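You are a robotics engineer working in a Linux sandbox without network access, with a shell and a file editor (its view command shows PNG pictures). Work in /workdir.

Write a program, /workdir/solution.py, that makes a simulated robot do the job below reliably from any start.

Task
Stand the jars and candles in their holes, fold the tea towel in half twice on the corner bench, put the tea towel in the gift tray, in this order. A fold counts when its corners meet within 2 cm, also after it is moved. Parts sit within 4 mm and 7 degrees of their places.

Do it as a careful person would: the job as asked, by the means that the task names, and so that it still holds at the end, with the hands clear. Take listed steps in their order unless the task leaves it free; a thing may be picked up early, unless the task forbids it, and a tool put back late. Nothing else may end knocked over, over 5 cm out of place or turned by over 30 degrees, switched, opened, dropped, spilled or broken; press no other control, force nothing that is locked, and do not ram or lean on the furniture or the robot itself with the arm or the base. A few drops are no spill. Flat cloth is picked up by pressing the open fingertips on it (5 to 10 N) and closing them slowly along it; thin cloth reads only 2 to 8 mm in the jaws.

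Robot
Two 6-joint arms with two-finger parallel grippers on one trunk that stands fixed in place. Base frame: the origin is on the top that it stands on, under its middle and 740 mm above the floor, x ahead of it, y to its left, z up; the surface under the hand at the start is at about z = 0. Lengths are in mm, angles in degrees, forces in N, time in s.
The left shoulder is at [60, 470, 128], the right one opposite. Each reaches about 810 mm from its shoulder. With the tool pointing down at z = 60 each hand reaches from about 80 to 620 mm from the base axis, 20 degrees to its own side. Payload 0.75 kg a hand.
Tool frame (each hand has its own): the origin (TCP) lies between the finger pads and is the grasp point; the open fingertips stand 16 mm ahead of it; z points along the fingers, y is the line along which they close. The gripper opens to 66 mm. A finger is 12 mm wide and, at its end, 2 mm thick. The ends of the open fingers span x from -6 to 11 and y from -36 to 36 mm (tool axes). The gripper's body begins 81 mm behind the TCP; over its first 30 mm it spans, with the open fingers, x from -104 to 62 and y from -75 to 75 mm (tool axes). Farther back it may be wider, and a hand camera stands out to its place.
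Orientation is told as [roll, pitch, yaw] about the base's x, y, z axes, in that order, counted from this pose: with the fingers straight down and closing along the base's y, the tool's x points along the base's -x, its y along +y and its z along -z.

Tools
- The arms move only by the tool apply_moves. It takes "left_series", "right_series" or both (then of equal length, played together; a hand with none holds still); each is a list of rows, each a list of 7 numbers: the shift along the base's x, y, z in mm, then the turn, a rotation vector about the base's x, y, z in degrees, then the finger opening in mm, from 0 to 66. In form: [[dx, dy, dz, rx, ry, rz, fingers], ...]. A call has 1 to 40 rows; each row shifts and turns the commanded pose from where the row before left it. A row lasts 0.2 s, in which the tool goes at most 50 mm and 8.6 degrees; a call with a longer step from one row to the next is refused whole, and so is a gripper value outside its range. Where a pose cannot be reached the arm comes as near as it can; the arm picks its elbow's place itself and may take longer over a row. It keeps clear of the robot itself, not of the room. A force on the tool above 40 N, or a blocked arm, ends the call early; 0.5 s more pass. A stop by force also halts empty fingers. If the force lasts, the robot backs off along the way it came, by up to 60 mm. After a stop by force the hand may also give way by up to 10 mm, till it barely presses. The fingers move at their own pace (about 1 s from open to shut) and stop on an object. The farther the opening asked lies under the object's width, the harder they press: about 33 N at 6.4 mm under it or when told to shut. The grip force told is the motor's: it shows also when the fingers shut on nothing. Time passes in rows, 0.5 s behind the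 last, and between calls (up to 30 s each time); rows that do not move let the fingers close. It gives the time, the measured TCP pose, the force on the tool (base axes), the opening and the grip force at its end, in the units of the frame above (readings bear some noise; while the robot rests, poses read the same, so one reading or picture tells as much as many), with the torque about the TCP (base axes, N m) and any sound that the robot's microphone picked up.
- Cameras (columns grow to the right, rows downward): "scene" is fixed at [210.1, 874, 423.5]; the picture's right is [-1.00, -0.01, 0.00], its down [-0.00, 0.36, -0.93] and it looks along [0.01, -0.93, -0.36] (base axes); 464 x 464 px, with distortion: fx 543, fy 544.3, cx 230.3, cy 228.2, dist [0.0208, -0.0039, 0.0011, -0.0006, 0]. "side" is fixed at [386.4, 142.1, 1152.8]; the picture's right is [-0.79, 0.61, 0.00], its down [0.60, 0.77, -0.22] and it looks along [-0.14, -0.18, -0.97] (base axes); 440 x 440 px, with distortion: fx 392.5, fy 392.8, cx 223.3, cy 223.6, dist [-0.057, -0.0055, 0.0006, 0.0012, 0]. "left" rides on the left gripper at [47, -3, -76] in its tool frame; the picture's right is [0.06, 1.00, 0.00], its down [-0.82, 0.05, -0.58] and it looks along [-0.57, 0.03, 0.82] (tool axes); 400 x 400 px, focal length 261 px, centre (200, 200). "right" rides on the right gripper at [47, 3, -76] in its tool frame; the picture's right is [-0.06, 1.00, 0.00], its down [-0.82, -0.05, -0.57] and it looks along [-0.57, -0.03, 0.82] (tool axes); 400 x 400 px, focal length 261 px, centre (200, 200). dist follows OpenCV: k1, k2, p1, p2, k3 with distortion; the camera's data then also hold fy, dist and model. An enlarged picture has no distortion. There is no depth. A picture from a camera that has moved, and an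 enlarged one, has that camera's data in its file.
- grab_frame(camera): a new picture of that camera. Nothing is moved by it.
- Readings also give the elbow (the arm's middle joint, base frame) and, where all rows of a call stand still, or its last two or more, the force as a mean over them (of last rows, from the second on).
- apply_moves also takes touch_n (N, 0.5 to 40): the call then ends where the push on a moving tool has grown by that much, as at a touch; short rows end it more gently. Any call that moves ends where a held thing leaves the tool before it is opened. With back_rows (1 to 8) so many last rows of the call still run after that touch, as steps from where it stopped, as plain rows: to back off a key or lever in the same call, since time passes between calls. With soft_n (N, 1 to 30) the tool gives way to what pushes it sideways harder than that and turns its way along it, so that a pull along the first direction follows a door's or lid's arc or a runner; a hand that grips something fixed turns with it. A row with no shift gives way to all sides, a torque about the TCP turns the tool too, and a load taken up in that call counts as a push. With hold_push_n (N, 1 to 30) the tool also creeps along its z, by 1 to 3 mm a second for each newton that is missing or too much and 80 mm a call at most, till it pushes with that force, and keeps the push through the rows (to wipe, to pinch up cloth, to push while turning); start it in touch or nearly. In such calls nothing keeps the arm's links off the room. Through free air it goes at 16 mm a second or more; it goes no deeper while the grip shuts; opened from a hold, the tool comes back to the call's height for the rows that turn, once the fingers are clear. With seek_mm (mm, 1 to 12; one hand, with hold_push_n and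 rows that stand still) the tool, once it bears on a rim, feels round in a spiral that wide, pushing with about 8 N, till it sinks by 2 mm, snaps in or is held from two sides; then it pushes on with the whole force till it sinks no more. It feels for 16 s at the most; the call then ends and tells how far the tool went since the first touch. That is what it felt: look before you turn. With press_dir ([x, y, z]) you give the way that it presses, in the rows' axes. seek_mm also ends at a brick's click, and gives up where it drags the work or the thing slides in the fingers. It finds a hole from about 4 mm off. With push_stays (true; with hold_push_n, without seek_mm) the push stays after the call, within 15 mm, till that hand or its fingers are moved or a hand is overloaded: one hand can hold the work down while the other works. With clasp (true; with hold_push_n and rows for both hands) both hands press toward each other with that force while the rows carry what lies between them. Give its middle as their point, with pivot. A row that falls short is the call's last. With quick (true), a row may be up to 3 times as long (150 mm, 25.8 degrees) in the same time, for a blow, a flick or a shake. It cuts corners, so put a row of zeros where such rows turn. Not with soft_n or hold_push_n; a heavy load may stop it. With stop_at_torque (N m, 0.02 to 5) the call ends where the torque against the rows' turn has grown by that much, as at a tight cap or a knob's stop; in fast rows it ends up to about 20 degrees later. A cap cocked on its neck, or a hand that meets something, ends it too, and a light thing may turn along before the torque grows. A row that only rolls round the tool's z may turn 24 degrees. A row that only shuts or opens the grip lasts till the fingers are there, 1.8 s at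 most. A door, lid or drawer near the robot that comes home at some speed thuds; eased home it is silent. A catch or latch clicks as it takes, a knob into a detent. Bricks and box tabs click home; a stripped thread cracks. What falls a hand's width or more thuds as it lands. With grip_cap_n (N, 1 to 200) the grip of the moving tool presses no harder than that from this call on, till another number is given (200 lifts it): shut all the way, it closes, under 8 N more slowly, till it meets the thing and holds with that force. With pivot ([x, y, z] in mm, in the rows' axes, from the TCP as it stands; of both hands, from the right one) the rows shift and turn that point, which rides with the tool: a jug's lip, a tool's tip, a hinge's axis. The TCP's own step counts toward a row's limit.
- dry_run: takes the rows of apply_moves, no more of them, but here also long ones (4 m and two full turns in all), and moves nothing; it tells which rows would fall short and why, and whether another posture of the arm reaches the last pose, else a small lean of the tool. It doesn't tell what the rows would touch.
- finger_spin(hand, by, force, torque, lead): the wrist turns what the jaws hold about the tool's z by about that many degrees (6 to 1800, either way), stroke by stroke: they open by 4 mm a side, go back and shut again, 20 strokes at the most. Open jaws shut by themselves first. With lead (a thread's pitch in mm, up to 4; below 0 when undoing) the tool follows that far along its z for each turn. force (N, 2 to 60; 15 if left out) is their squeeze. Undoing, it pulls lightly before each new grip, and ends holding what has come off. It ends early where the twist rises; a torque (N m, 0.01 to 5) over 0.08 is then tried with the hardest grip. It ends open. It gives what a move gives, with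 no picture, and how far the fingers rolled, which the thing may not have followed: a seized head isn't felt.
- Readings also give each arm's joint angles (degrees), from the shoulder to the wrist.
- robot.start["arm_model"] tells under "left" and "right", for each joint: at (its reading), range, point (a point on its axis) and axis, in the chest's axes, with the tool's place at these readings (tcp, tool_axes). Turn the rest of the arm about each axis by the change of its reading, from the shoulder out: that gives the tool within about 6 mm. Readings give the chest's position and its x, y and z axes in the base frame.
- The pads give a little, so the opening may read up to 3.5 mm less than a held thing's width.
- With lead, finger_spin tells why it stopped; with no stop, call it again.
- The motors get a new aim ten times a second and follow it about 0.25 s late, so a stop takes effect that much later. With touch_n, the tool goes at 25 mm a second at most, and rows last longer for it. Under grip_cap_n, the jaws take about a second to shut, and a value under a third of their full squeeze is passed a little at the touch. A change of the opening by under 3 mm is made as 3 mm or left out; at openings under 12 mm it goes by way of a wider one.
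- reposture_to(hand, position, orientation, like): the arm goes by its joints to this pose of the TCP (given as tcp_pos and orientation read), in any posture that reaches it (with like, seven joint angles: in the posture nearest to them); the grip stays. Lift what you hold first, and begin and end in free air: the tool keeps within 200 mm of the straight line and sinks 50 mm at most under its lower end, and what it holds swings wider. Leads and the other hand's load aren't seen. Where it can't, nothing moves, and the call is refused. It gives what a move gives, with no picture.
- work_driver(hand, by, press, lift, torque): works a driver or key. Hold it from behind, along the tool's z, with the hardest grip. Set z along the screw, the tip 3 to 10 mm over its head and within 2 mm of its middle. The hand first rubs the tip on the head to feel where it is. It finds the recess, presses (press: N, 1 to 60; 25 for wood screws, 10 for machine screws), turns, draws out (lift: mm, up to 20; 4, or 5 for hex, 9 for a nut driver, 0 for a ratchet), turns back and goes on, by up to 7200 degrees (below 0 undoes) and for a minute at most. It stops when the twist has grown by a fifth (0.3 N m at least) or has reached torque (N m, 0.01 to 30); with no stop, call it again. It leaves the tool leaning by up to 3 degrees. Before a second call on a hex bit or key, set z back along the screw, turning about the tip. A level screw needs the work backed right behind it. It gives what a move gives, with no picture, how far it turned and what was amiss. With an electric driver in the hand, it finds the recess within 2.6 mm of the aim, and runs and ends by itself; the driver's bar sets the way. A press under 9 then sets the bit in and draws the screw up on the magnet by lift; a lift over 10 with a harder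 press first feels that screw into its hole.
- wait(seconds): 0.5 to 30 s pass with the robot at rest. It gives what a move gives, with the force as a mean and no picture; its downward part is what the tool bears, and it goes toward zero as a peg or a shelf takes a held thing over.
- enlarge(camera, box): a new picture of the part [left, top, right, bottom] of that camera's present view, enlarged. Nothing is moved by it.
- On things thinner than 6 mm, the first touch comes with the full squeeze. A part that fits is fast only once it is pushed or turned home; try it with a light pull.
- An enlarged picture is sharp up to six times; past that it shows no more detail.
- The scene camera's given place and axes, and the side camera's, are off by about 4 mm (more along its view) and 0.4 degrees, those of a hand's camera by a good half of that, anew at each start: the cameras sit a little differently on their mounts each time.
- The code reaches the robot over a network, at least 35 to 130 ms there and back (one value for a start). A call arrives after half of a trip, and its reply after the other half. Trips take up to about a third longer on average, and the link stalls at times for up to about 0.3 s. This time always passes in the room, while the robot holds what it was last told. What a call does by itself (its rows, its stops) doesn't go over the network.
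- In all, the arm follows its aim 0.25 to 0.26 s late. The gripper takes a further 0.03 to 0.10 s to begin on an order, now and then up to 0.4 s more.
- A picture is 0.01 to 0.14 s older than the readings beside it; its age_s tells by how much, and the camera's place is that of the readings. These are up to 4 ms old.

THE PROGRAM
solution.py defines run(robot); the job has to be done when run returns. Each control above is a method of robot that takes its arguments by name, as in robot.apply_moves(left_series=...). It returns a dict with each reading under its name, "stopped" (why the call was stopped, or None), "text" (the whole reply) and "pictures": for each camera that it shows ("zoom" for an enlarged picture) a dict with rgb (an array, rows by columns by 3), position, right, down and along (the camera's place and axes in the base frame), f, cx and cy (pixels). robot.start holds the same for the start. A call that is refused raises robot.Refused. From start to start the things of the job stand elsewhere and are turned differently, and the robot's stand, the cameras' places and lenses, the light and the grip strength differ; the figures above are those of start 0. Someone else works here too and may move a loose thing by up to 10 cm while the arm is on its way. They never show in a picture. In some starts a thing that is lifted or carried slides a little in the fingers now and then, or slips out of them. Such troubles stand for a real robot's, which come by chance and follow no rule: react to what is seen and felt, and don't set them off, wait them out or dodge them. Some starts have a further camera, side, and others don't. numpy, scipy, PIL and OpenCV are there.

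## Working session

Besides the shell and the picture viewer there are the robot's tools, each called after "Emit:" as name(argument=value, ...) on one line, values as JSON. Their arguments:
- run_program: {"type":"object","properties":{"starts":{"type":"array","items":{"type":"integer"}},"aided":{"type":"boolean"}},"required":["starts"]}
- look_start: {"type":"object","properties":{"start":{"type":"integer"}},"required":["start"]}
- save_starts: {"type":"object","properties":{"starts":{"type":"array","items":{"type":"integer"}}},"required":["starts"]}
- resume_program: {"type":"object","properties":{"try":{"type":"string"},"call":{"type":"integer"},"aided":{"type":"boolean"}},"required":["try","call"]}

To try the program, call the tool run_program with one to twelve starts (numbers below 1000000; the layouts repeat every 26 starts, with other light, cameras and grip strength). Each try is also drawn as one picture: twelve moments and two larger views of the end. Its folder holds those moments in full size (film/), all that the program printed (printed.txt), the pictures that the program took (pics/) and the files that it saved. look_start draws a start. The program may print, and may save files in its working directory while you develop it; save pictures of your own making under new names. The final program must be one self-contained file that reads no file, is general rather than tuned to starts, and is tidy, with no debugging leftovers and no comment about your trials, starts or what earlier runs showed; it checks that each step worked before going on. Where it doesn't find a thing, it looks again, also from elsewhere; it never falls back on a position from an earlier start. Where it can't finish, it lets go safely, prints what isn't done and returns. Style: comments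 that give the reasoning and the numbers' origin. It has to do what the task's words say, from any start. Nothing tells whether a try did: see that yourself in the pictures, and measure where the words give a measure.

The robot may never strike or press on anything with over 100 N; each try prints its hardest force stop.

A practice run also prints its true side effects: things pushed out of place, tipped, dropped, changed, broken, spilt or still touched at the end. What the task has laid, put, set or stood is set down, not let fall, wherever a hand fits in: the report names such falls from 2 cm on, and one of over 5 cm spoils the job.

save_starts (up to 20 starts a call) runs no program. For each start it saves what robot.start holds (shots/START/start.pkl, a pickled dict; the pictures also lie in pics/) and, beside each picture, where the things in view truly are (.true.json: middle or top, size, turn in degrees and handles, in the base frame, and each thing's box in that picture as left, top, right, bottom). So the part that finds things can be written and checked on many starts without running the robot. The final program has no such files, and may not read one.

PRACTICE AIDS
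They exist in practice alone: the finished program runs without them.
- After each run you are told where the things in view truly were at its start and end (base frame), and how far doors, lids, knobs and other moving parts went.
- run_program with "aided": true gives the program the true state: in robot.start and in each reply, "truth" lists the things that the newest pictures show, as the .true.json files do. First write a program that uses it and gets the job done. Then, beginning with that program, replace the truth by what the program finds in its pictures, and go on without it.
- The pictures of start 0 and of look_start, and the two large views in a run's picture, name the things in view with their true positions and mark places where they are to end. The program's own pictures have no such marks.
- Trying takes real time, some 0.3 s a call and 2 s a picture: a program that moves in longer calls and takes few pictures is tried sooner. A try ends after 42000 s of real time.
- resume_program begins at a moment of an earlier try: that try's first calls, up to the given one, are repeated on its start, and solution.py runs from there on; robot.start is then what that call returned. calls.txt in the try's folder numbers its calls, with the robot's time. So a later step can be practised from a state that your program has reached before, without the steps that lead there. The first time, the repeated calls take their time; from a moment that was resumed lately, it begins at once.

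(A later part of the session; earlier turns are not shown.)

Emit:
run_program(starts=[161,162,163,166,173,174,177,183,184,185])

```text
start 161: the program ran to its end; ended at 1080 s after 613 calls; force stops 0; side effects: none; picture: runs/170_start161/film.png
truly, at the start (base frame, mm): gift tray middle [332.0, -246.0, 12.0], turned 50.0 degrees; jam jar middle [248.0, 337.0, 33.0], turned -123.0 degrees; jam jar middle [350.0, 320.0, 33.0], turned 88.0 degrees; jam jar middle [422.0, 322.0, 33.0], turned -49.0 degrees; beeswax candle middle [256.0, 276.0, 41.0], turned -90.0 degrees; beeswax candle middle [337.0, 268.0, 41.0], turned 77.0 degrees; beeswax candle middle [423.0, 258.0, 41.0], turned 64.0 degrees; tea towel middle [371.0, -17.0, 23.0], its own corners [[382.0, 89.0, 2.0], [315.0, -38.0, 1.0], [377.0, -139.0, 25.0], [457.0, 47.0, 1.0]], 22% lying open; corner bench top [300.0, -22.0, 0.0], turned -90.0 degrees; gift tray top [376.0, -283.0, 6.0], turned 50.0 degrees; plywood goods board middle [330.0, 312.0, 5.0], turned -90.0 degrees; green t-shirt middle [379.0, 510.0, 35.0], its own corners (two of the hem, then the upper outer ends) [[281.0, 488.0, 2.0], [371.0, 475.0, 1.0], [450.0, 439.0, 1.0], [344.0, 608.0, 1.0]], the middle of its top edge [476.0, 549.0, 8.0], 22% lying open
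truly, at the end (base frame, mm): gift tray middle [326.0, -260.0, 12.0], turned 49.0 degrees; jam jar middle [185.0, -236.0, 33.0], turned 165.0 degrees; jam jar middle [284.0, -123.0, 33.0], turned -131.0 degrees; jam jar middle [234.0, -180.0, 33.0], turned -134.0 degrees; beeswax candle middle [230.0, -276.0, 41.0], turned 155.0 degrees; beeswax candle middle [329.0, -163.0, 41.0], turned -51.0 degrees; beeswax candle middle [280.0, -219.0, 41.0], turned -67.0 degrees; tea towel middle [367.0, -291.0, 10.0], its own corners [[257.0, -309.0, 7.0], [255.0, -308.0, 9.0], [254.0, -309.0, 10.0], [257.0, -314.0, 12.0]], 27% lying open; corner bench top [300.0, -22.0, 0.0], turned -90.0 degrees; gift tray top [369.0, -297.0, 6.0], turned 49.0 degrees; plywood goods board middle [330.0, 312.0, 5.0], turned -90.0 degrees; green t-shirt middle [379.0, 510.0, 35.0], its own corners (two of the hem, then the upper outer ends) [[281.0, 488.0, 2.0], [371.0, 475.0, 1.0], [450.0, 439.0, 1.0], [344.0, 608.0, 1.0]], the middle of its top edge [476.0, 549.0, 8.0], 22% lying open

start 162: the program ran to its end; ended at 861 s after 486 calls; force stops 0; side effects: none; picture: runs/170_start162/film.png
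truly, at the start (base frame, mm): gift tray middle [379.0, -396.0, 12.0], turned -59.0 degrees; jam jar middle [305.0, 254.0, 33.0], turned 93.0 degrees; jam jar middle [442.0, 213.0, 33.0], turned 79.0 degrees; jam jar middle [467.0, 306.0, 33.0], turned -73.0 degrees; beeswax candle middle [336.0, 207.0, 41.0], turned -10.0 degrees; beeswax candle middle [387.0, 246.0, 41.0], turned 18.0 degrees; beeswax candle middle [513.0, 203.0, 35.0], turned -1.0 degrees; tea towel middle [399.0, -33.0, 23.0], its own corners [[426.0, 79.0, 2.0], [349.0, -48.0, 1.0], [391.0, -160.0, 1.0], [483.0, 32.0, 1.0]], 22% lying open; corner bench top [350.0, -72.0, 0.0], turned -90.0 degrees; gift tray top [331.0, -425.0, 6.0], turned -59.0 degrees; plywood goods board middle [380.0, 262.0, 5.0], turned -90.0 degrees; green t-shirt middle [428.0, 460.0, 35.0], its own corners (two of the hem, then the upper outer ends) [[331.0, 439.0, 2.0], [421.0, 425.0, 1.0], [500.0, 389.0, 1.0], [394.0, 558.0, 1.0]], the middle of its top edge [526.0, 499.0, 8.0], 22% lying open
truly, at the end (base frame, mm): gift tray middle [399.0, -380.0, 12.0], turned -59.0 degrees; jam jar middle [464.0, -253.0, 33.0], turned 8.0 degrees; jam jar middle [542.0, -381.0, 33.0], turned -77.0 degrees; jam jar middle [503.0, -317.0, 33.0], turned 132.0 degrees; beeswax candle middle [452.0, -348.0, 41.0], turned -136.0 degrees; beeswax candle middle [491.0, -412.0, 41.0], turned -97.0 degrees; beeswax candle middle [413.0, -284.0, 41.0], turned -98.0 degrees; tea towel middle [353.0, -403.0, 10.0], its own corners [[343.0, -513.0, 7.0], [345.0, -516.0, 9.0], [344.0, -517.0, 11.0], [349.0, -516.0, 14.0]], 27% lying open; corner bench top [350.0, -72.0, 0.0], turned -90.0 degrees; gift tray top [350.0, -409.0, 6.0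], turned -59.0 degrees; plywood goods board middle [380.0, 262.0, 5.0], turned -90.0 degrees; green t-shirt middle [428.0, 460.0, 35.0], its own corners (two of the hem, then the upper outer ends) [[331.0, 439.0, 2.0], [421.0, 425.0, 1.0], [500.0, 389.0, 1.0], [394.0, 558.0, 1.0]], the middle of its top edge [526.0, 499.0, 8.0], 22% lying open

start 163: the program ran to its end; ended at 753 s after 451 calls; force stops 0; side effects: none; picture: runs/170_start163/film.png
truly, at the start (base frame, mm): gift tray middle [410.0, -368.0, 12.0], turned -85.0 degrees; jam jar middle [321.0, 388.0, 33.0], turned -86.0 degrees; jam jar middle [395.0, 393.0, 33.0], turned -86.0 degrees; jam jar middle [456.0, 390.0, 33.0], turned 130.0 degrees; beeswax candle middle [326.0, 320.0, 41.0], turned -86.0 degrees; beeswax candle middle [393.0, 310.0, 41.0], turned -76.0 degrees; beeswax candle middle [473.0, 330.0, 41.0], turned -86.0 degrees; tea towel middle [447.0, 113.0, 21.0], its own corners [[483.0, 220.0, 1.0], [398.0, 103.0, 1.0], [431.0, -8.0, 1.0], [537.0, 187.0, 2.0]], 19% lying open; corner bench top [350.0, 28.0, 0.0], turned -90.0 degrees; gift tray top [353.0, -373.0, 6.0], turned -85.0 degrees; plywood goods board middle [397.0, 361.0, 5.0], turned -86.0 degrees
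truly, at the end (base frame, mm): gift tray middle [412.0, -368.0, 12.0], turned -85.0 degrees; jam jar middle [534.0, -356.0, 33.0], turned 145.0 degrees; jam jar middle [527.0, -282.0, 33.0], turned 150.0 degrees; jam jar middle [541.0, -431.0, 33.0], turned -16.0 degrees; beeswax candle middle [480.0, -437.0, 41.0], turned 166.0 degrees; beeswax candle middle [474.0, -362.0, 41.0], turned 172.0 degrees; beeswax candle middle [467.0, -287.0, 41.0], turned 157.0 degrees; tea towel middle [356.0, -377.0, 10.0], its own corners [[287.0, -466.0, 7.0], [286.0, -469.0, 9.0], [282.0, -460.0, 11.0], [288.0, -467.0, 11.0]], 26% lying open; corner bench top [350.0, 28.0, 0.0], turned -90.0 degrees; gift tray top [355.0, -373.0, 6.0], turned -85.0 degrees; plywood goods board middle [397.0, 361.0, 5.0], turned -86.0 degrees; green t-shirt middle [429.0, 560.0, 35.0], its own corners (two of the hem, then the upper outer ends) [[331.0, 538.0, 2.0], [421.0, 525.0, 1.0], [500.0, 489.0, 1.0], [394.0, 658.0, 1.0]], the middle of its top edge [526.0, 599.0, 8.0], 22% lying open

start 166: the program ran to its end; ended at 1469 s after 814 calls; force stops 0; side effects: none; picture: runs/170_start166/film.png
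truly, at the start (base frame, mm): gift tray middle [357.0, -174.0, 12.0], turned 144.0 degrees; jam jar middle [311.0, 367.0, 33.0], turned -83.0 degrees; jam jar middle [384.0, 376.0, 33.0], turned -83.0 degrees; jam jar middle [458.0, 396.0, 33.0], turned 84.0 degrees; beeswax candle middle [355.0, 316.0, 41.0], turned -87.0 degrees; beeswax candle middle [416.0, 328.0, 41.0], turned 104.0 degrees; beeswax candle middle [496.0, 300.0, 41.0], turned 111.0 degrees; tea towel middle [421.0, 91.0, 24.0], its own corners [[440.0, 201.0, 1.0], [372.0, 74.0, 3.0], [413.0, -22.0, 1.0], [511.0, 130.0, 22.0]], 18% lying open; corner bench top [350.0, 28.0, 0.0], turned -90.0 degrees; gift tray top [391.0, -128.0, 6.0], turned 144.0 degrees; plywood goods board middle [388.0, 344.0, 5.0], turned -83.0 degrees; green t-shirt middle [429.0, 560.0, 35.0], its own corners (two of the hem, then the upper outer ends) [[331.0, 538.0, 2.0], [421.0, 525.0, 1.0], [500.0, 489.0, 1.0], [394.0, 658.0, 1.0]], the middle of its top edge [526.0, 599.0, 8.0], 22% lying open
truly, at the end (base frame, mm): gift tray middle [347.0, -176.0, 12.0], turned 143.0 degrees; jam jar middle [334.0, -319.0, 33.0], turned 162.0 degrees; jam jar middle [274.0, -273.0, 33.0], turned -179.0 degrees; jam jar middle [214.0, -228.0, 33.0], turned 28.0 degrees; beeswax candle middle [250.0, -180.0, 41.0], turned 180.0 degrees; beeswax candle middle [310.0, -225.0, 41.0], turned -10.0 degrees; beeswax candle middle [369.0, -271.0, 41.0], turned -24.0 degrees; tea towel middle [384.0, -131.0, 10.0], its own corners [[405.0, -240.0, 13.0], [416.0, -239.0, 14.0], [412.0, -240.0, 7.0], [413.0, -241.0, 14.0]], 26% lying open; corner bench top [350.0, 28.0, 0.0], turned -90.0 degrees; gift tray top [382.0, -131.0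, 6.0], turned 143.0 degrees; plywood goods board middle [388.0, 344.0, 5.0], turned -83.0 degrees; green t-shirt middle [429.0, 560.0, 35.0], its own corners (two of the hem, then the upper outer ends) [[331.0, 538.0, 2.0], [421.0, 525.0, 1.0], [500.0, 489.0, 1.0], [394.0, 658.0, 1.0]], the middle of its top edge [526.0, 599.0, 8.0], 22% lying open

start 173: the program ran to its end; ended at 753 s after 461 calls; force stops 1, the hardest at 40 N; side effects: none; picture: runs/170_start173/film.png
truly, at the start (base frame, mm): gift tray middle [362.0, -349.0, 12.0], turned -8.0 degrees; jam jar middle [308.0, 301.0, 33.0], turned -92.0 degrees; jam jar middle [382.0, 298.0, 33.0], turned -92.0 degrees; jam jar middle [456.0, 296.0, 33.0], turned -92.0 degrees; beeswax candle middle [305.0, 233.0, 41.0], turned -92.0 degrees; beeswax candle middle [407.0, 241.0, 41.0], turned -120.0 degrees; beeswax candle middle [475.0, 240.0, 41.0], turned -57.0 degrees; tea towel middle [435.0, -110.0, 24.0], its own corners [[457.0, -2.0, 1.0], [385.0, -119.0, 1.0], [444.0, -226.0, 25.0], [543.0, -23.0, 4.0]], 23% lying open; corner bench top [350.0, -72.0, 0.0], turned -90.0 degrees; gift tray top [355.0, -405.0, 6.0], turned -8.0 degrees; plywood goods board middle [381.0, 266.0, 5.0], turned -92.0 degrees
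truly, at the end (base frame, mm): gift tray middle [367.0, -352.0, 12.0], turned -8.0 degrees; jam jar middle [459.0, -242.0, 33.0], turned 170.0 degrees; jam jar middle [309.0, -221.0, 33.0], turned -176.0 degrees; jam jar middle [384.0, -232.0, 33.0], turned 162.0 degrees; beeswax candle middle [450.0, -301.0, 41.0], turned -149.0 degrees; beeswax candle middle [301.0, -281.0, 41.0], turned 173.0 degrees; beeswax candle middle [376.0, -291.0, 41.0], turned -122.0 degrees; tea towel middle [347.0, -390.0, 10.0], its own corners [[425.0, -468.0, 7.0], [430.0, -469.0, 10.0], [429.0, -469.0, 12.0], [435.0, -461.0, 12.0]], 26% lying open; corner bench top [350.0, -72.0, 0.0], turned -90.0 degrees; gift tray top [360.0, -409.0, 6.0], turned -8.0 degrees; plywood goods board middle [381.0, 266.0, 5.0], turned -92.0 degrees; green t-shirt middle [429.0, 460.0, 35.0], its own corners (two of the hem, then the upper outer ends) [[331.0, 438.0, 2.0], [421.0, 425.0, 1.0], [500.0, 389.0, 1.0], [394.0, 558.0, 1.0]], the middle of its top edge [526.0, 499.0, 8.0], 22% lying open

start 174: the program ran to its end; ended at 1540 s after 793 calls; force stops 0; side effects: none; picture: runs/170_start174/film.png
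truly, at the start (base frame, mm): gift tray middle [330.0, -461.0, 12.0], turned 14.0 degrees; jam jar middle [322.0, 199.0, 33.0], turned 69.0 degrees; jam jar middle [379.0, 250.0, 33.0], turned -86.0 degrees; jam jar middle [453.0, 255.0, 33.0], turned -86.0 degrees; beeswax candle middle [432.0, 181.0, 41.0], turned 150.0 degrees; beeswax candle middle [302.0, 261.0, 41.0], turned 177.0 degrees; beeswax candle middle [513.0, 250.0, 35.0], turned 13.0 degrees; tea towel middle [423.0, -45.0, 21.0], its own corners [[437.0, 71.0, 2.0], [368.0, -59.0, 1.0], [444.0, -160.0, 1.0], [454.0, 29.0, 1.0]], 24% lying open; corner bench top [350.0, -72.0, 0.0], turned -90.0 degrees; gift tray top [343.0, -516.0, 6.0], turned 14.0 degrees; plywood goods board middle [382.0, 218.0, 5.0], turned -86.0 degrees
truly, at the end (base frame, mm): gift tray middle [333.0, -461.0, 12.0], turned 14.0 degrees; jam jar middle [377.0, -324.0, 33.0], turned -78.0 degrees; jam jar middle [304.0, -342.0, 33.0], turned 109.0 degrees; jam jar middle [231.0, -359.0, 33.0], turned -141.0 degrees; beeswax candle middle [319.0, -400.0, 41.0], turned 57.0 degrees; beeswax candle middle [245.0, -418.0, 41.0], turned 85.0 degrees; beeswax candle middle [391.0, -383.0, 41.0], turned -88.0 degrees; tea towel middle [335.0, -517.0, 10.0], its own corners [[439.0, -561.0, 10.0], [446.0, -546.0, 11.0], [435.0, -560.0, 9.0], [420.0, -546.0, 9.0]], 26% lying open; corner bench top [350.0, -72.0, 0.0], turned -90.0 degrees; gift tray top [346.0, -516.0, 6.0], turned 14.0 degrees; green t-shirt middle [428.0, 460.0, 35.0], its own corners (two of the hem, then the upper outer ends) [[331.0, 439.0, 2.0], [421.0, 425.0, 1.0], [500.0, 389.0, 1.0], [394.0, 558.0, 1.0]], the middle of its top edge [526.0, 499.0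, 8.0], 22% lying open; plywood goods board middle [380.0, 222.0, 5.0], turned -87.0 degrees

start 177: the program ran to its end; ended at 773 s after 450 calls; force stops 0; side effects: none; picture: runs/170_start177/film.png
truly, at the start (base frame, mm): gift tray middle [326.0, -363.0, 12.0], turned 108.0 degrees; jam jar middle [289.0, 301.0, 33.0], turned 97.0 degrees; jam jar middle [381.0, 309.0, 33.0], turned -88.0 degrees; jam jar middle [440.0, 326.0, 33.0], turned -110.0 degrees; beeswax candle middle [320.0, 254.0, 41.0], turned -118.0 degrees; beeswax candle middle [384.0, 241.0, 41.0], turned -88.0 degrees; beeswax candle middle [434.0, 222.0, 41.0], turned -12.0 degrees; tea towel middle [475.0, -61.0, 21.0], its own corners [[501.0, 55.0, 2.0], [413.0, -67.0, 1.0], [435.0, -168.0, 1.0], [551.0, -5.0, 1.0]], 24% lying open; corner bench top [350.0, -72.0, 0.0], turned -90.0 degrees; gift tray top [380.0, -346.0, 6.0], turned 108.0 degrees; plywood goods board middle [383.0, 277.0, 5.0], turned -88.0 degrees; green t-shirt middle [429.0, 460.0, 35.0], its own corners (two of the hem, then the upper outer ends) [[331.0, 438.0, 2.0], [421.0, 425.0, 1.0], [500.0, 389.0, 1.0], [394.0, 558.0, 1.0]], the middle of its top edge [526.0, 499.0, 8.0], 22% lying open
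truly, at the end (base frame, mm): gift tray middle [329.0, -361.0, 12.0], turned 106.0 degrees; jam jar middle [233.0, -467.0, 33.0], turned -16.0 degrees; jam jar middle [212.0, -394.0, 33.0], turned 114.0 degrees; jam jar middle [192.0, -322.0, 33.0], turned 89.0 degrees; beeswax candle middle [291.0, -450.0, 41.0], turned 139.0 degrees; beeswax candle middle [249.0, -305.0, 41.0], turned -159.0 degrees; beeswax candle middle [270.0, -378.0, 41.0], turned -117.0 degrees; tea towel middle [384.0, -348.0, 10.0], its own corners [[339.0, -448.0, 7.0], [339.0, -451.0, 9.0], [337.0, -451.0, 11.0], [344.0, -454.0, 11.0]], 27% lying open; corner bench top [350.0, -72.0, 0.0], turned -90.0 degrees; gift tray top [384.0, -345.0, 6.0], turned 106.0 degrees; plywood goods board middle [381.0, 277.0, 5.0], turned -88.0 degrees; green t-shirt middle [429.0, 460.0, 35.0], its own corners (two of the hem, then the upper outer ends) [[331.0, 438.0, 2.0], [421.0, 425.0, 1.0], [500.0, 389.0, 1.0], [394.0, 558.0, 1.0]], the middle of its top edge [526.0, 499.0, 8.0], 22% lying open

start 183: the program ran to its end; ended at 914 s after 523 calls; force stops 0; side effects: none; picture: runs/170_start183/film.png
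truly, at the start (base frame, mm): gift tray middle [327.0, -310.0, 12.0], turned 66.0 degrees; jam jar middle [305.0, 277.0, 33.0], turned 35.0 degrees; jam jar middle [393.0, 274.0, 33.0], turned -91.0 degrees; jam jar middle [467.0, 272.0, 33.0], turned -91.0 degrees; beeswax candle middle [318.0, 208.0, 41.0], turned -91.0 degrees; beeswax candle middle [392.0, 206.0, 41.0], turned -91.0 degrees; beeswax candle middle [433.0, 204.0, 41.0], turned 0.0 degrees; tea towel middle [436.0, -23.0, 23.0], its own corners [[453.0, 91.0, 2.0], [379.0, -39.0, 2.0], [410.0, -142.0, 1.0], [511.0, 25.0, 1.0]], 23% lying open; corner bench top [350.0, -72.0, 0.0], turned -90.0 degrees; gift tray top [379.0, -333.0, 6.0], turned 66.0 degrees; plywood goods board middle [393.0, 242.0, 5.0], turned -91.0 degrees; green t-shirt middle [429.0, 460.0, 35.0], its own corners (two of the hem, then the upper outer ends) [[331.0, 438.0, 2.0], [421.0, 425.0, 1.0], [500.0, 389.0, 1.0], [394.0, 558.0, 1.0]], the middle of its top edge [526.0, 499.0, 8.0], 22% lying open
truly, at the end (base frame, mm): gift tray middle [328.0, -322.0, 12.0], turned 65.0 degrees; jam jar middle [186.0, -340.0, 33.0], turned -58.0 degrees; jam jar middle [248.0, -203.0, 33.0], turned -180.0 degrees; jam jar middle [217.0, -272.0, 33.0], turned 173.0 degrees; beeswax candle middle [241.0, -365.0, 41.0], turned 171.0 degrees; beeswax candle middle [272.0, -297.0, 41.0], turned 125.0 degrees; beeswax candle middle [303.0, -228.0, 41.0], turned -108.0 degrees; tea towel middle [370.0, -341.0, 10.0], its own corners [[276.0, -401.0, 7.0], [277.0, -405.0, 10.0], [273.0, -405.0, 12.0], [277.0, -409.0, 12.0]], 27% lying open; corner bench top [350.0, -72.0, 0.0], turned -90.0 degrees; gift tray top [380.0, -346.0,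 6.0], turned 65.0 degrees; plywood goods board middle [393.0, 242.0, 5.0], turned -91.0 degrees; green t-shirt middle [429.0, 460.0, 35.0], its own corners (two of the hem, then the upper outer ends) [[331.0, 438.0, 2.0], [421.0, 425.0, 1.0], [500.0, 389.0, 1.0], [394.0, 558.0, 1.0]], the middle of its top edge [526.0, 499.0, 8.0], 22% lying open

start 184: the program ran to its end; ended at 1022 s after 565 calls; force stops 0; side effects: none; picture: runs/170_start184/film.png
truly, at the start (base frame, mm): gift tray middle [317.0, -305.0, 12.0], turned -74.0 degrees; jam jar middle [256.0, 394.0, 33.0], turned -90.0 degrees; jam jar middle [330.0, 394.0, 33.0], turned -90.0 degrees; jam jar middle [404.0, 394.0, 33.0], turned -90.0 degrees; beeswax candle middle [256.0, 326.0, 41.0], turned -90.0 degrees; beeswax candle middle [352.0, 326.0, 41.0], turned -94.0 degrees; beeswax candle middle [404.0, 326.0, 41.0], turned -90.0 degrees; tea towel middle [339.0, 25.0, 21.0], its own corners [[338.0, 143.0, 2.0], [279.0, 7.0, 2.0], [370.0, -80.0, 1.0], [404.0, 107.0, 1.0]], 23% lying open; corner bench top [300.0, 28.0, 0.0], turned -90.0 degrees; gift tray top [262.0, -320.0, 6.0], turned -74.0 degrees; plywood goods board middle [330.0, 362.0, 5.0], turned -90.0 degrees; green t-shirt middle [378.0, 560.0, 35.0], its own corners (two of the hem, then the upper outer ends) [[281.0, 539.0, 2.0], [371.0, 525.0, 1.0], [450.0, 489.0, 1.0], [344.0, 658.0, 1.0]], the middle of its top edge [476.0, 599.0, 8.0], 22% lying open
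truly, at the end (base frame, mm): gift tray middle [306.0, -302.0, 12.0], turned -74.0 degrees; jam jar middle [445.0, -339.0, 33.0], turned 114.0 degrees; jam jar middle [403.0, -196.0, 33.0], turned 154.0 degrees; jam jar middle [424.0, -267.0, 33.0], turned 102.0 degrees; beeswax candle middle [345.0, -212.0, 41.0], turned 175.0 degrees; beeswax candle middle [366.0, -284.0, 41.0], turned 159.0 degrees; beeswax candle middle [387.0, -356.0, 41.0], turned 174.0 degrees; tea towel middle [244.0, -320.0, 10.0], its own corners [[203.0, -425.0, 7.0], [202.0, -427.0, 9.0], [200.0, -424.0, 12.0], [208.0, -429.0, 12.0]], 26% lying open; corner bench top [300.0, 28.0, 0.0], turned -90.0 degrees; gift tray top [252.0, -318.0, 6.0], turned -74.0 degrees; plywood goods board middle [330.0, 362.0, 5.0], turned -90.0 degrees; green t-shirt middle [378.0, 560.0, 35.0], its own corners (two of the hem, then the upper outer ends) [[281.0, 539.0, 2.0], [371.0, 525.0, 1.0], [450.0, 489.0, 1.0], [344.0, 658.0, 1.0]], the middle of its top edge [476.0, 599.0, 8.0], 22% lying open

start 185: the program ran to its end; ended at 1061 s after 594 calls; force stops 0; side effects: none; picture: runs/170_start185/film.png
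truly, at the start (base frame, mm): gift tray middle [388.0, -252.0, 12.0], turned -177.0 degrees; jam jar middle [246.0, 367.0, 33.0], turned -112.0 degrees; jam jar middle [316.0, 356.0, 33.0], turned -85.0 degrees; jam jar middle [380.0, 349.0, 33.0], turned 136.0 degrees; beeswax candle middle [409.0, 283.0, 41.0], turned -6.0 degrees; beeswax candle middle [296.0, 307.0, 41.0], turned 82.0 degrees; beeswax candle middle [365.0, 292.0, 41.0], turned 23.0 degrees; tea towel middle [388.0, -16.0, 22.0], its own corners [[412.0, 101.0, 2.0], [337.0, -28.0, 1.0], [402.0, -121.0, 7.0], [478.0, 27.0, 1.0]], 24% lying open; corner bench top [300.0, -22.0, 0.0], turned -90.0 degrees; gift tray top [385.0, -195.0, 6.0], turned -177.0 degrees; plywood goods board middle [318.0, 324.0, 5.0], turned -85.0 degrees; green t-shirt middle [379.0, 510.0, 35.0], its own corners (two of the hem, then the upper outer ends) [[281.0, 488.0, 2.0], [371.0, 475.0, 1.0], [450.0, 439.0, 1.0], [344.0, 608.0, 1.0]], the middle of its top edge [476.0, 549.0, 8.0], 22% lying open
truly, at the end (base frame, mm): gift tray middle [376.0, -255.0, 12.0], turned -177.0 degrees; jam jar middle [457.0, -373.0, 33.0], turned 122.0 degrees; jam jar middle [307.0, -381.0, 33.0], turned -161.0 degrees; jam jar middle [382.0, -377.0, 33.0], turned -68.0 degrees; beeswax candle middle [454.0, -313.0, 41.0], turned -70.0 degrees; beeswax candle middle [305.0, -321.0, 41.0], turned 32.0 degrees; beeswax candle middle [379.0, -317.0, 41.0], turned -34.0 degrees; tea towel middle [376.0, -195.0, 10.0], its own corners [[286.0, -131.0, 7.0], [284.0, -131.0, 9.0], [280.0, -133.0, 11.0], [276.0, -141.0, 11.0]], 27% lying open; corner bench top [300.0, -22.0, 0.0], turned -90.0 degrees; gift tray top [373.0, -198.0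, 6.0], turned -177.0 degrees; plywood goods board middle [318.0, 324.0, 5.0], turned -85.0 degrees; green t-shirt middle [379.0, 510.0, 35.0], its own corners (two of the hem, then the upper outer ends) [[281.0, 488.0, 2.0], [371.0, 475.0, 1.0], [450.0, 439.0, 1.0], [344.0, 608.0, 1.0]], the middle of its top edge [476.0, 549.0, 8.0], 22% lying open
```

```bash
cd /workdir; ls runs | tail -12; for s in 161 162 163 166 173 174 177 183 184 185; do echo "== $s"; tail -n 12 runs/170_start$s/printed.txt; done
```

```text
169_start159
169_start160
170_start161
170_start162
170_start163
170_start166
170_start173
170_start174
170_start177
170_start183
170_start184
170_start185
== 161
== 162
== 163
== 166
== 173
== 174
== 177
== 183
== 184
== 185
```

```bash
cd /workdir; cat dev/t152.py; cat dev/t150.py; wc -l solution.py src/*; python3 dev/t150.py 170
```

```text
# plan views (2 px/mm) of the crease-end corner of the last picture of clean runs, crease end down, stripe side right
import sys; sys.path.insert(0,'/workdir/dev')
from t134 import *
def load(d,n,hand):
    tint=cleanpic(sorted(glob.glob(d+f'/pics/*_{hand}.png'))[1],hand)(None).tint
    f=sorted(glob.glob(d+'/pics/*_zoom.png'))[-1] if n is None else d+f'/pics/{n:03d}_zoom.png'
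    p=cleanpic(f,hand)(tint); h=12.0 if hand==RIGHT else 6.0; c=Cloth([p],h)
    _,sz,a=cv2.minAreaRect(c.rim[:,:2].astype(np.float32)); a=a if sz[0]<sz[1] else a+90
    return cv2.imread(f),p,c,Quarter(c,a),h
def planview(im,p,q,h,xs,ys,k=2):
    al=np.cross(UP,q.out); X,Y=np.meshgrid(np.arange(*xs,1/k),np.arange(ys[1],ys[0],-1/k))
    P=q.middle+X[...,None]*q.out+Y[...,None]*al+h*UP
    L=p.lens; c=(P-L.place)@L.axes; uv=(c[...,:2]/c[...,2:]*L.focal+L.centre).astype(np.float32)
    return cv2.remap(im,uv[...,0],uv[...,1],cv2.INTER_CUBIC)
if __name__=='__main__':
    ims=[]
    for d in sorted(sum((glob.glob(f'/workdir/runs/{r}_start*') for r in sys.argv[1:]),[])):
        im,p,c,q,h=load(d,None,RIGHT); v=planview(im,p,q,h,(5,85),(-120,-40),3)
        v=np.clip((v.astype(float)/np.percentile(v,95))**2.2*235,0,255).astype(np.uint8)
        cv2.putText(v,d[-3:],(4,14),0,.5,(255,0,0),2); cv2.line(v,(5,232),(65,232),(0,255,0),2); ims.append(v)
    ims+=[ims[0]*0]*(-len(ims)%6); cv2.imwrite('/workdir/viz/a.png',np.vstack([np.hstack(ims[i:i+6]) for i in range(0,len(ims),6)]))
# t150.py RUN [start:n,nR]...: Quarter measures of clean pictures (no starts: last picture of each)
import sys; sys.path.insert(0,'/workdir/dev')
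from t152 import *
run=sys.argv[1]
for a in sys.argv[2:] or [d.split('start')[-1]+':R' for d in sorted(glob.glob(f'/workdir/runs/{run}_start*'))]:
    s,ns=a.split(':'); d=f'/workdir/runs/{run}_start{s}'
    for n in ns.split(','):
        q=load(d,int(n.rstrip('R')) if n!='R' else None,RIGHT if n.endswith('R') else LEFT)[3]
        print(s,n,'over %.1f unc %.1f crease %.1f top %.1f w %.0f len %.0f fill %.2f'%(q.overhang,q.edges[OPEN_END].uncovered,q.edges[CREASE_END].uncovered,q.top_width,q.width,q.length,q.fill),'SPOILT' if q.spoilt else '')
  3264 solution.py
   182 src/10_core.py
    39 src/15_bias.py
   226 src/20_motion.py
   232 src/30_picture.py
   176 src/40_tray.py
   129 src/45_eyes.py
    52 src/50_survey.py
    67 src/52_tray_move.py
   215 src/55_parts_sight.py
   368 src/60_parts.py
   320 src/70_cloth_sight.py
    99 src/72_stack_sight.py
   137 src/75_site.py
   509 src/80_spread.py
   275 src/85_fold.py
   171 src/88_stow.py
    67 src/90_run.py
  6528 total
161 R over 4.5 unc 1.4 crease 1.9 top 134.6 w 141 len 205 fill 0.93 
162 R over 4.0 unc 7.9 crease 7.4 top 125.6 w 136 len 198 fill 0.95 
163 R over 4.0 unc 2.9 crease 7.9 top 131.6 w 141 len 201 fill 0.92 
166 R over 4.0 unc 5.4 crease 10.9 top 130.6 w 142 len 200 fill 0.93 
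173 R over 5.0 unc 6.9 crease 6.4 top 128.1 w 140 len 205 fill 0.92 
174 R over 3.0 unc 8.9 crease 2.4 top 126.6 w 143 len 209 fill 0.93 
177 R over 3.5 unc 5.4 crease 1.4 top 133.1 w 145 len 205 fill 0.93 
183 R over 4.0 unc 3.9 crease 0.9 top 131.1 w 141 len 205 fill 0.94 
184 R over 5.0 unc 2.9 crease -12.1 top 134.1 w 143 len 205 fill 0.92 
185 R over 3.5 unc 5.9 crease 1.4 top 130.1 w 144 len 208 fill 0.92 
```

```bash
cd /workdir; python3 dev/t152.py 170; ls runs/170_start174; ls runs/170_start174/pics | tr '\n' ' '; cat dev/judge.py
```

```text
calls.txt
film
film.png
pics
printed.txt
solution.py
000_left.json 000_left.png 000_right.json 000_right.png 000_scene.json 000_scene.png 000_side.json 000_side.png 002_left.json 002_left.png 004_right.json 004_right.png 007_zoom.json 007_zoom.png 009_zoom.json 009_zoom.png 012_zoom.json 012_zoom.png 014_zoom.json 014_zoom.png 018_zoom.json 018_zoom.png 021_zoom.json 021_zoom.png 023_zoom.json 023_zoom.png 026_zoom.json 026_zoom.png 028_zoom.json 028_zoom.png 032_left.json 032_left.png 035_left.json 035_left.png 036_right.json 036_right.png 037_zoom.json 037_zoom.png 038_zoom.json 038_zoom.png 041_right.json 041_right.png 045_left.json 045_left.png 048_left.json 048_left.png 050_left.json 050_left.png 058_left.json 058_left.png 068_right.json 068_right.png 070_right.json 070_right.png 078_right.json 078_right.png 080_right.json 080_right.png 085_right.json 085_right.png 091_right.json 091_right.png 094_left.json 094_left.png 098_left.json 098_left.png 100_left.json 100_left.png 107_left.json 107_left.png 117_right.json 117_right.png 119_right.json 119_right.png 126_right.json 126_right.png 128_right.json 128_right.png 132_right.json 132_right.png 138_right.json 138_right.png 142_left.json 142_left.png 145_left.json 145_left.png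 147_left.json 147_left.png 154_left.json 154_left.png 163_right.json 163_right.png 165_right.json 165_right.png 172_right.json 172_right.png 174_right.json 174_right.png 178_right.json 178_right.png 184_right.json 184_right.png 187_left.json 187_left.png 190_left.json 190_left.png 192_left.json 192_left.png 199_left.json 199_left.png 208_right.json 208_right.png 210_right.json 210_right.png 217_right.json 217_right.png 219_right.json 219_right.png 223_right.json 223_right.png 229_right.json 229_right.png 232_left.json 232_left.png 235_left.json 235_left.png 237_left.json 237_left.png 244_left.json 244_left.png 252_right.json 252_right.png 254_right.json 254_right.png 261_right.json 261_right.png 263_right.json 263_right.png 268_right.json 268_right.png 273_right.json 273_right.png 276_left.json 276_left.png 279_left.json 279_left.png 282_left.json 282_left.png 284_left.json 284_left.png 291_left.json 291_left.png 300_right.json 300_right.png 302_right.json 302_right.png 308_right.json 308_right.png 310_right.json 310_right.png 314_right.json 314_right.png 320_right.json 320_right.png 322_left.json 322_left.png 323_right.json 323_right.png 324_zoom.json 324_zoom.png 325_zoom.json 325_zoom.png 334_left.json 334_left.png 335_right.json 335_right.png 336_zoom.json 336_zoom.png 337_zoom.json 337_zoom.png 351_left.json 351_left.png 352_right.json 352_right.png 353_zoom.json 353_zoom.png 354_zoom.json 354_zoom.png 367_left.json 367_left.png 368_right.json 368_right.png 369_zoom.json 369_zoom.png 370_zoom.json 370_zoom.png 380_left.json 380_left.png 381_right.json 381_right.png 382_zoom.json 382_zoom.png 383_zoom.json 383_zoom.png 397_left.json 397_left.png 398_right.json 398_right.png 399_zoom.json 399_zoom.png 400_zoom.json 400_zoom.png 409_left.json 409_left.png 410_right.json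 410_right.png 411_zoom.json 411_zoom.png 412_zoom.json 412_zoom.png 414_left.json 414_left.png 415_right.json 415_right.png 429_zoom.json 429_zoom.png 438_zoom.json 438_zoom.png 440_left.json 440_left.png 441_right.json 441_right.png 451_zoom.json 451_zoom.png 453_left.json 453_left.png 454_right.json 454_right.png 479_left.json 479_left.png 480_right.json 480_right.png 487_zoom.json 487_zoom.png 496_zoom.json 496_zoom.png 498_left.json 498_left.png 499_right.json 499_right.png 500_zoom.json 500_zoom.png 501_zoom.json 501_zoom.png 514_left.json 514_left.png 515_right.json 515_right.png 516_zoom.json 516_zoom.png 517_zoom.json 517_zoom.png 525_left.json 525_left.png 526_right.json 526_right.png 527_zoom.json 527_zoom.png 528_zoom.json 528_zoom.png 541_left.json 541_left.png 542_right.json 542_right.png 543_zoom.json 543_zoom.png 544_zoom.json 544_zoom.png 557_left.json 557_left.png 558_right.json 558_right.png 559_zoom.json 559_zoom.png 560_zoom.json 560_zoom.png 568_left.json 568_left.png 569_right.json 569_right.png 571_left.json 571_left.png 572_right.json 572_right.png 573_zoom.json 573_zoom.png 574_zoom.json 574_zoom.png 587_left.json 587_left.png 588_right.json 588_right.png 589_zoom.json 589_zoom.png 590_zoom.json 590_zoom.png 606_left.json 606_left.png 607_right.json 607_right.png 608_zoom.json 608_zoom.png 609_zoom.json 609_zoom.png 617_left.json 617_left.png 618_right.json 618_right.png 619_zoom.json 619_zoom.png 620_zoom.json 620_zoom.png 633_left.json 633_left.png 634_right.json 634_right.png 635_zoom.json 635_zoom.png 636_zoom.json 636_zoom.png 649_left.json 649_left.png 650_right.json 650_right.png 651_zoom.json 651_zoom.png 652_zoom.json 652_zoom.png 664_left.json 664_left.png 665_right.json 665_right.png 666_zoom.json 666_zoom.png 667_zoom.json 667_zoom.png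 676_left.json 676_left.png 677_right.json 677_right.png 678_zoom.json 678_zoom.png 679_zoom.json 679_zoom.png 691_left.json 691_left.png 692_right.json 692_right.png 693_zoom.json 693_zoom.png 694_zoom.json 694_zoom.png 707_left.json 707_left.png 708_right.json 708_right.png 709_zoom.json 709_zoom.png 710_zoom.json 710_zoom.png 717_left.json 717_left.png 718_right.json 718_right.png 730_zoom.json 730_zoom.png 739_zoom.json 739_zoom.png 747_zoom.json 747_zoom.png 749_left.json 749_left.png 750_right.json 750_right.png 773_left.json 773_left.png 774_right.json 774_right.png 780_zoom.json 780_zoom.png 782_left.json 782_left.png 790_zoom.json 790_zoom.png 792_left.json 792_left.png 800_zoom.json 800_zoom.png 808_zoom.json 808_zoom.png 810_right.json 810_right.png 813_left.json 813_left.png 841_zoom.json 841_zoom.png 843_right.json 843_right.png 851_zoom.json 851_zoom.png 853_right.json 853_right.png 855_zoom.json 855_zoom.png import numpy as np
from itertools import product
def judge(s,tray,parts,corners):
    a=np.radians(tray[2]); R=np.array([[np.cos(a),-np.sin(a)],[np.sin(a),np.cos(a)]])
    H=np.array([(x,y) for y in (122,62) for x in (-75,0,75)])@R.T+tray[:2]
    P=np.array(parts,float).reshape(-1,2); C=np.array(corners,float).reshape(4,3)
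    off=[np.linalg.norm(H[3*(i//3):3*(i//3)+3]-p,axis=1).min() for i,p in enumerate(P)]
    print(s,'parts off max %.1f'%max(off),'corners %.1f'%max(np.linalg.norm(x-y) for x,y in product(C,C)))
if __name__=='__main__':
    judge(131,(330,-316,65),(188,-333,251,-197,220,-265,242,-358,274,-290,306,-222),(296,-380,10,300,-394,16,301,-378,7,300,-381,8))
    judge(132,(317,-301,-75),(454,-343,417,-198,435,-270,359,-213,378,-285,396,-358),(209,-414,7,208,-417,9,212,-416,11,217,-417,12))
    judge(133,(376,-255,-178),(455,-375,305,-380,380,-378,453,-315,303,-320,379,-317),(290,-131,7,289,-129,9,295,-129,10,286,-139,10))
    judge(134,(353,-269,-32),(418,-166,482,-206,355,-126,323,-177,387,-217,450,-257),(285,-213,7,286,-212,14,278,-212,20,270,-212,18))
    judge(135,(322,-262,49),(181,-240,278,-126,229,-183,226,-279,324,-165,275,-222),(257,-304,7,253,-307,9,256,-303,10,258,-310,11))
    judge(136,(374,-402,-58),(438,-274,518,-401,478,-338,427,-369,467,-433,387,-305),(311,-544,7,319,-543,10,306,-537,14,319,-542,12))
    judge(137,(414,-364,-85),(535,-353,528,-279,542,-428,482,-433,476,-358,469,-284),(294,-474,7,296,-477,9,289,-469,11,296,-473,11))
    judge(138,(348,-317,-116),(426,-438,458,-370,491,-303,371,-412,436,-277,404,-344),(196,-355,7,199,-359,10,195,-354,13,203,-362,12))
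    judge(139,(331,-292,160),(360,-432,219,-381,290,-406,381,-375,239,-325,310,-350),(406,-323,7,410,-323,11,401,-322,10,410,-316,12))
    judge(140,(363,-173,144),(352,-316,292,-272,231,-229,266,-181,327,-224,387,-268),(439,-231,7,439,-230,9,434,-233,11,439,-228,12))Traceback (most recent call last):
  File "/workdir/dev/t152.py", line 18, in <module>
    im,p,c,q,h=load(d,None,RIGHT); v=planview(im,p,q,h,(5,85),(-120,-40),3)
                                     ~~~~~~~~^^^^^^^^^^^^^^^^^^^^^^^^^^^^^^
  File "/workdir/dev/t152.py", line 11, in planview
    al=np.cross(UP,q.out); X,Y=np.meshgrid(np.arange(*xs,1/k),np.arange(ys[1],ys[0],-1/k))
                   ^^^^^
AttributeError: 'Quarter' object has no attribute 'out'
```

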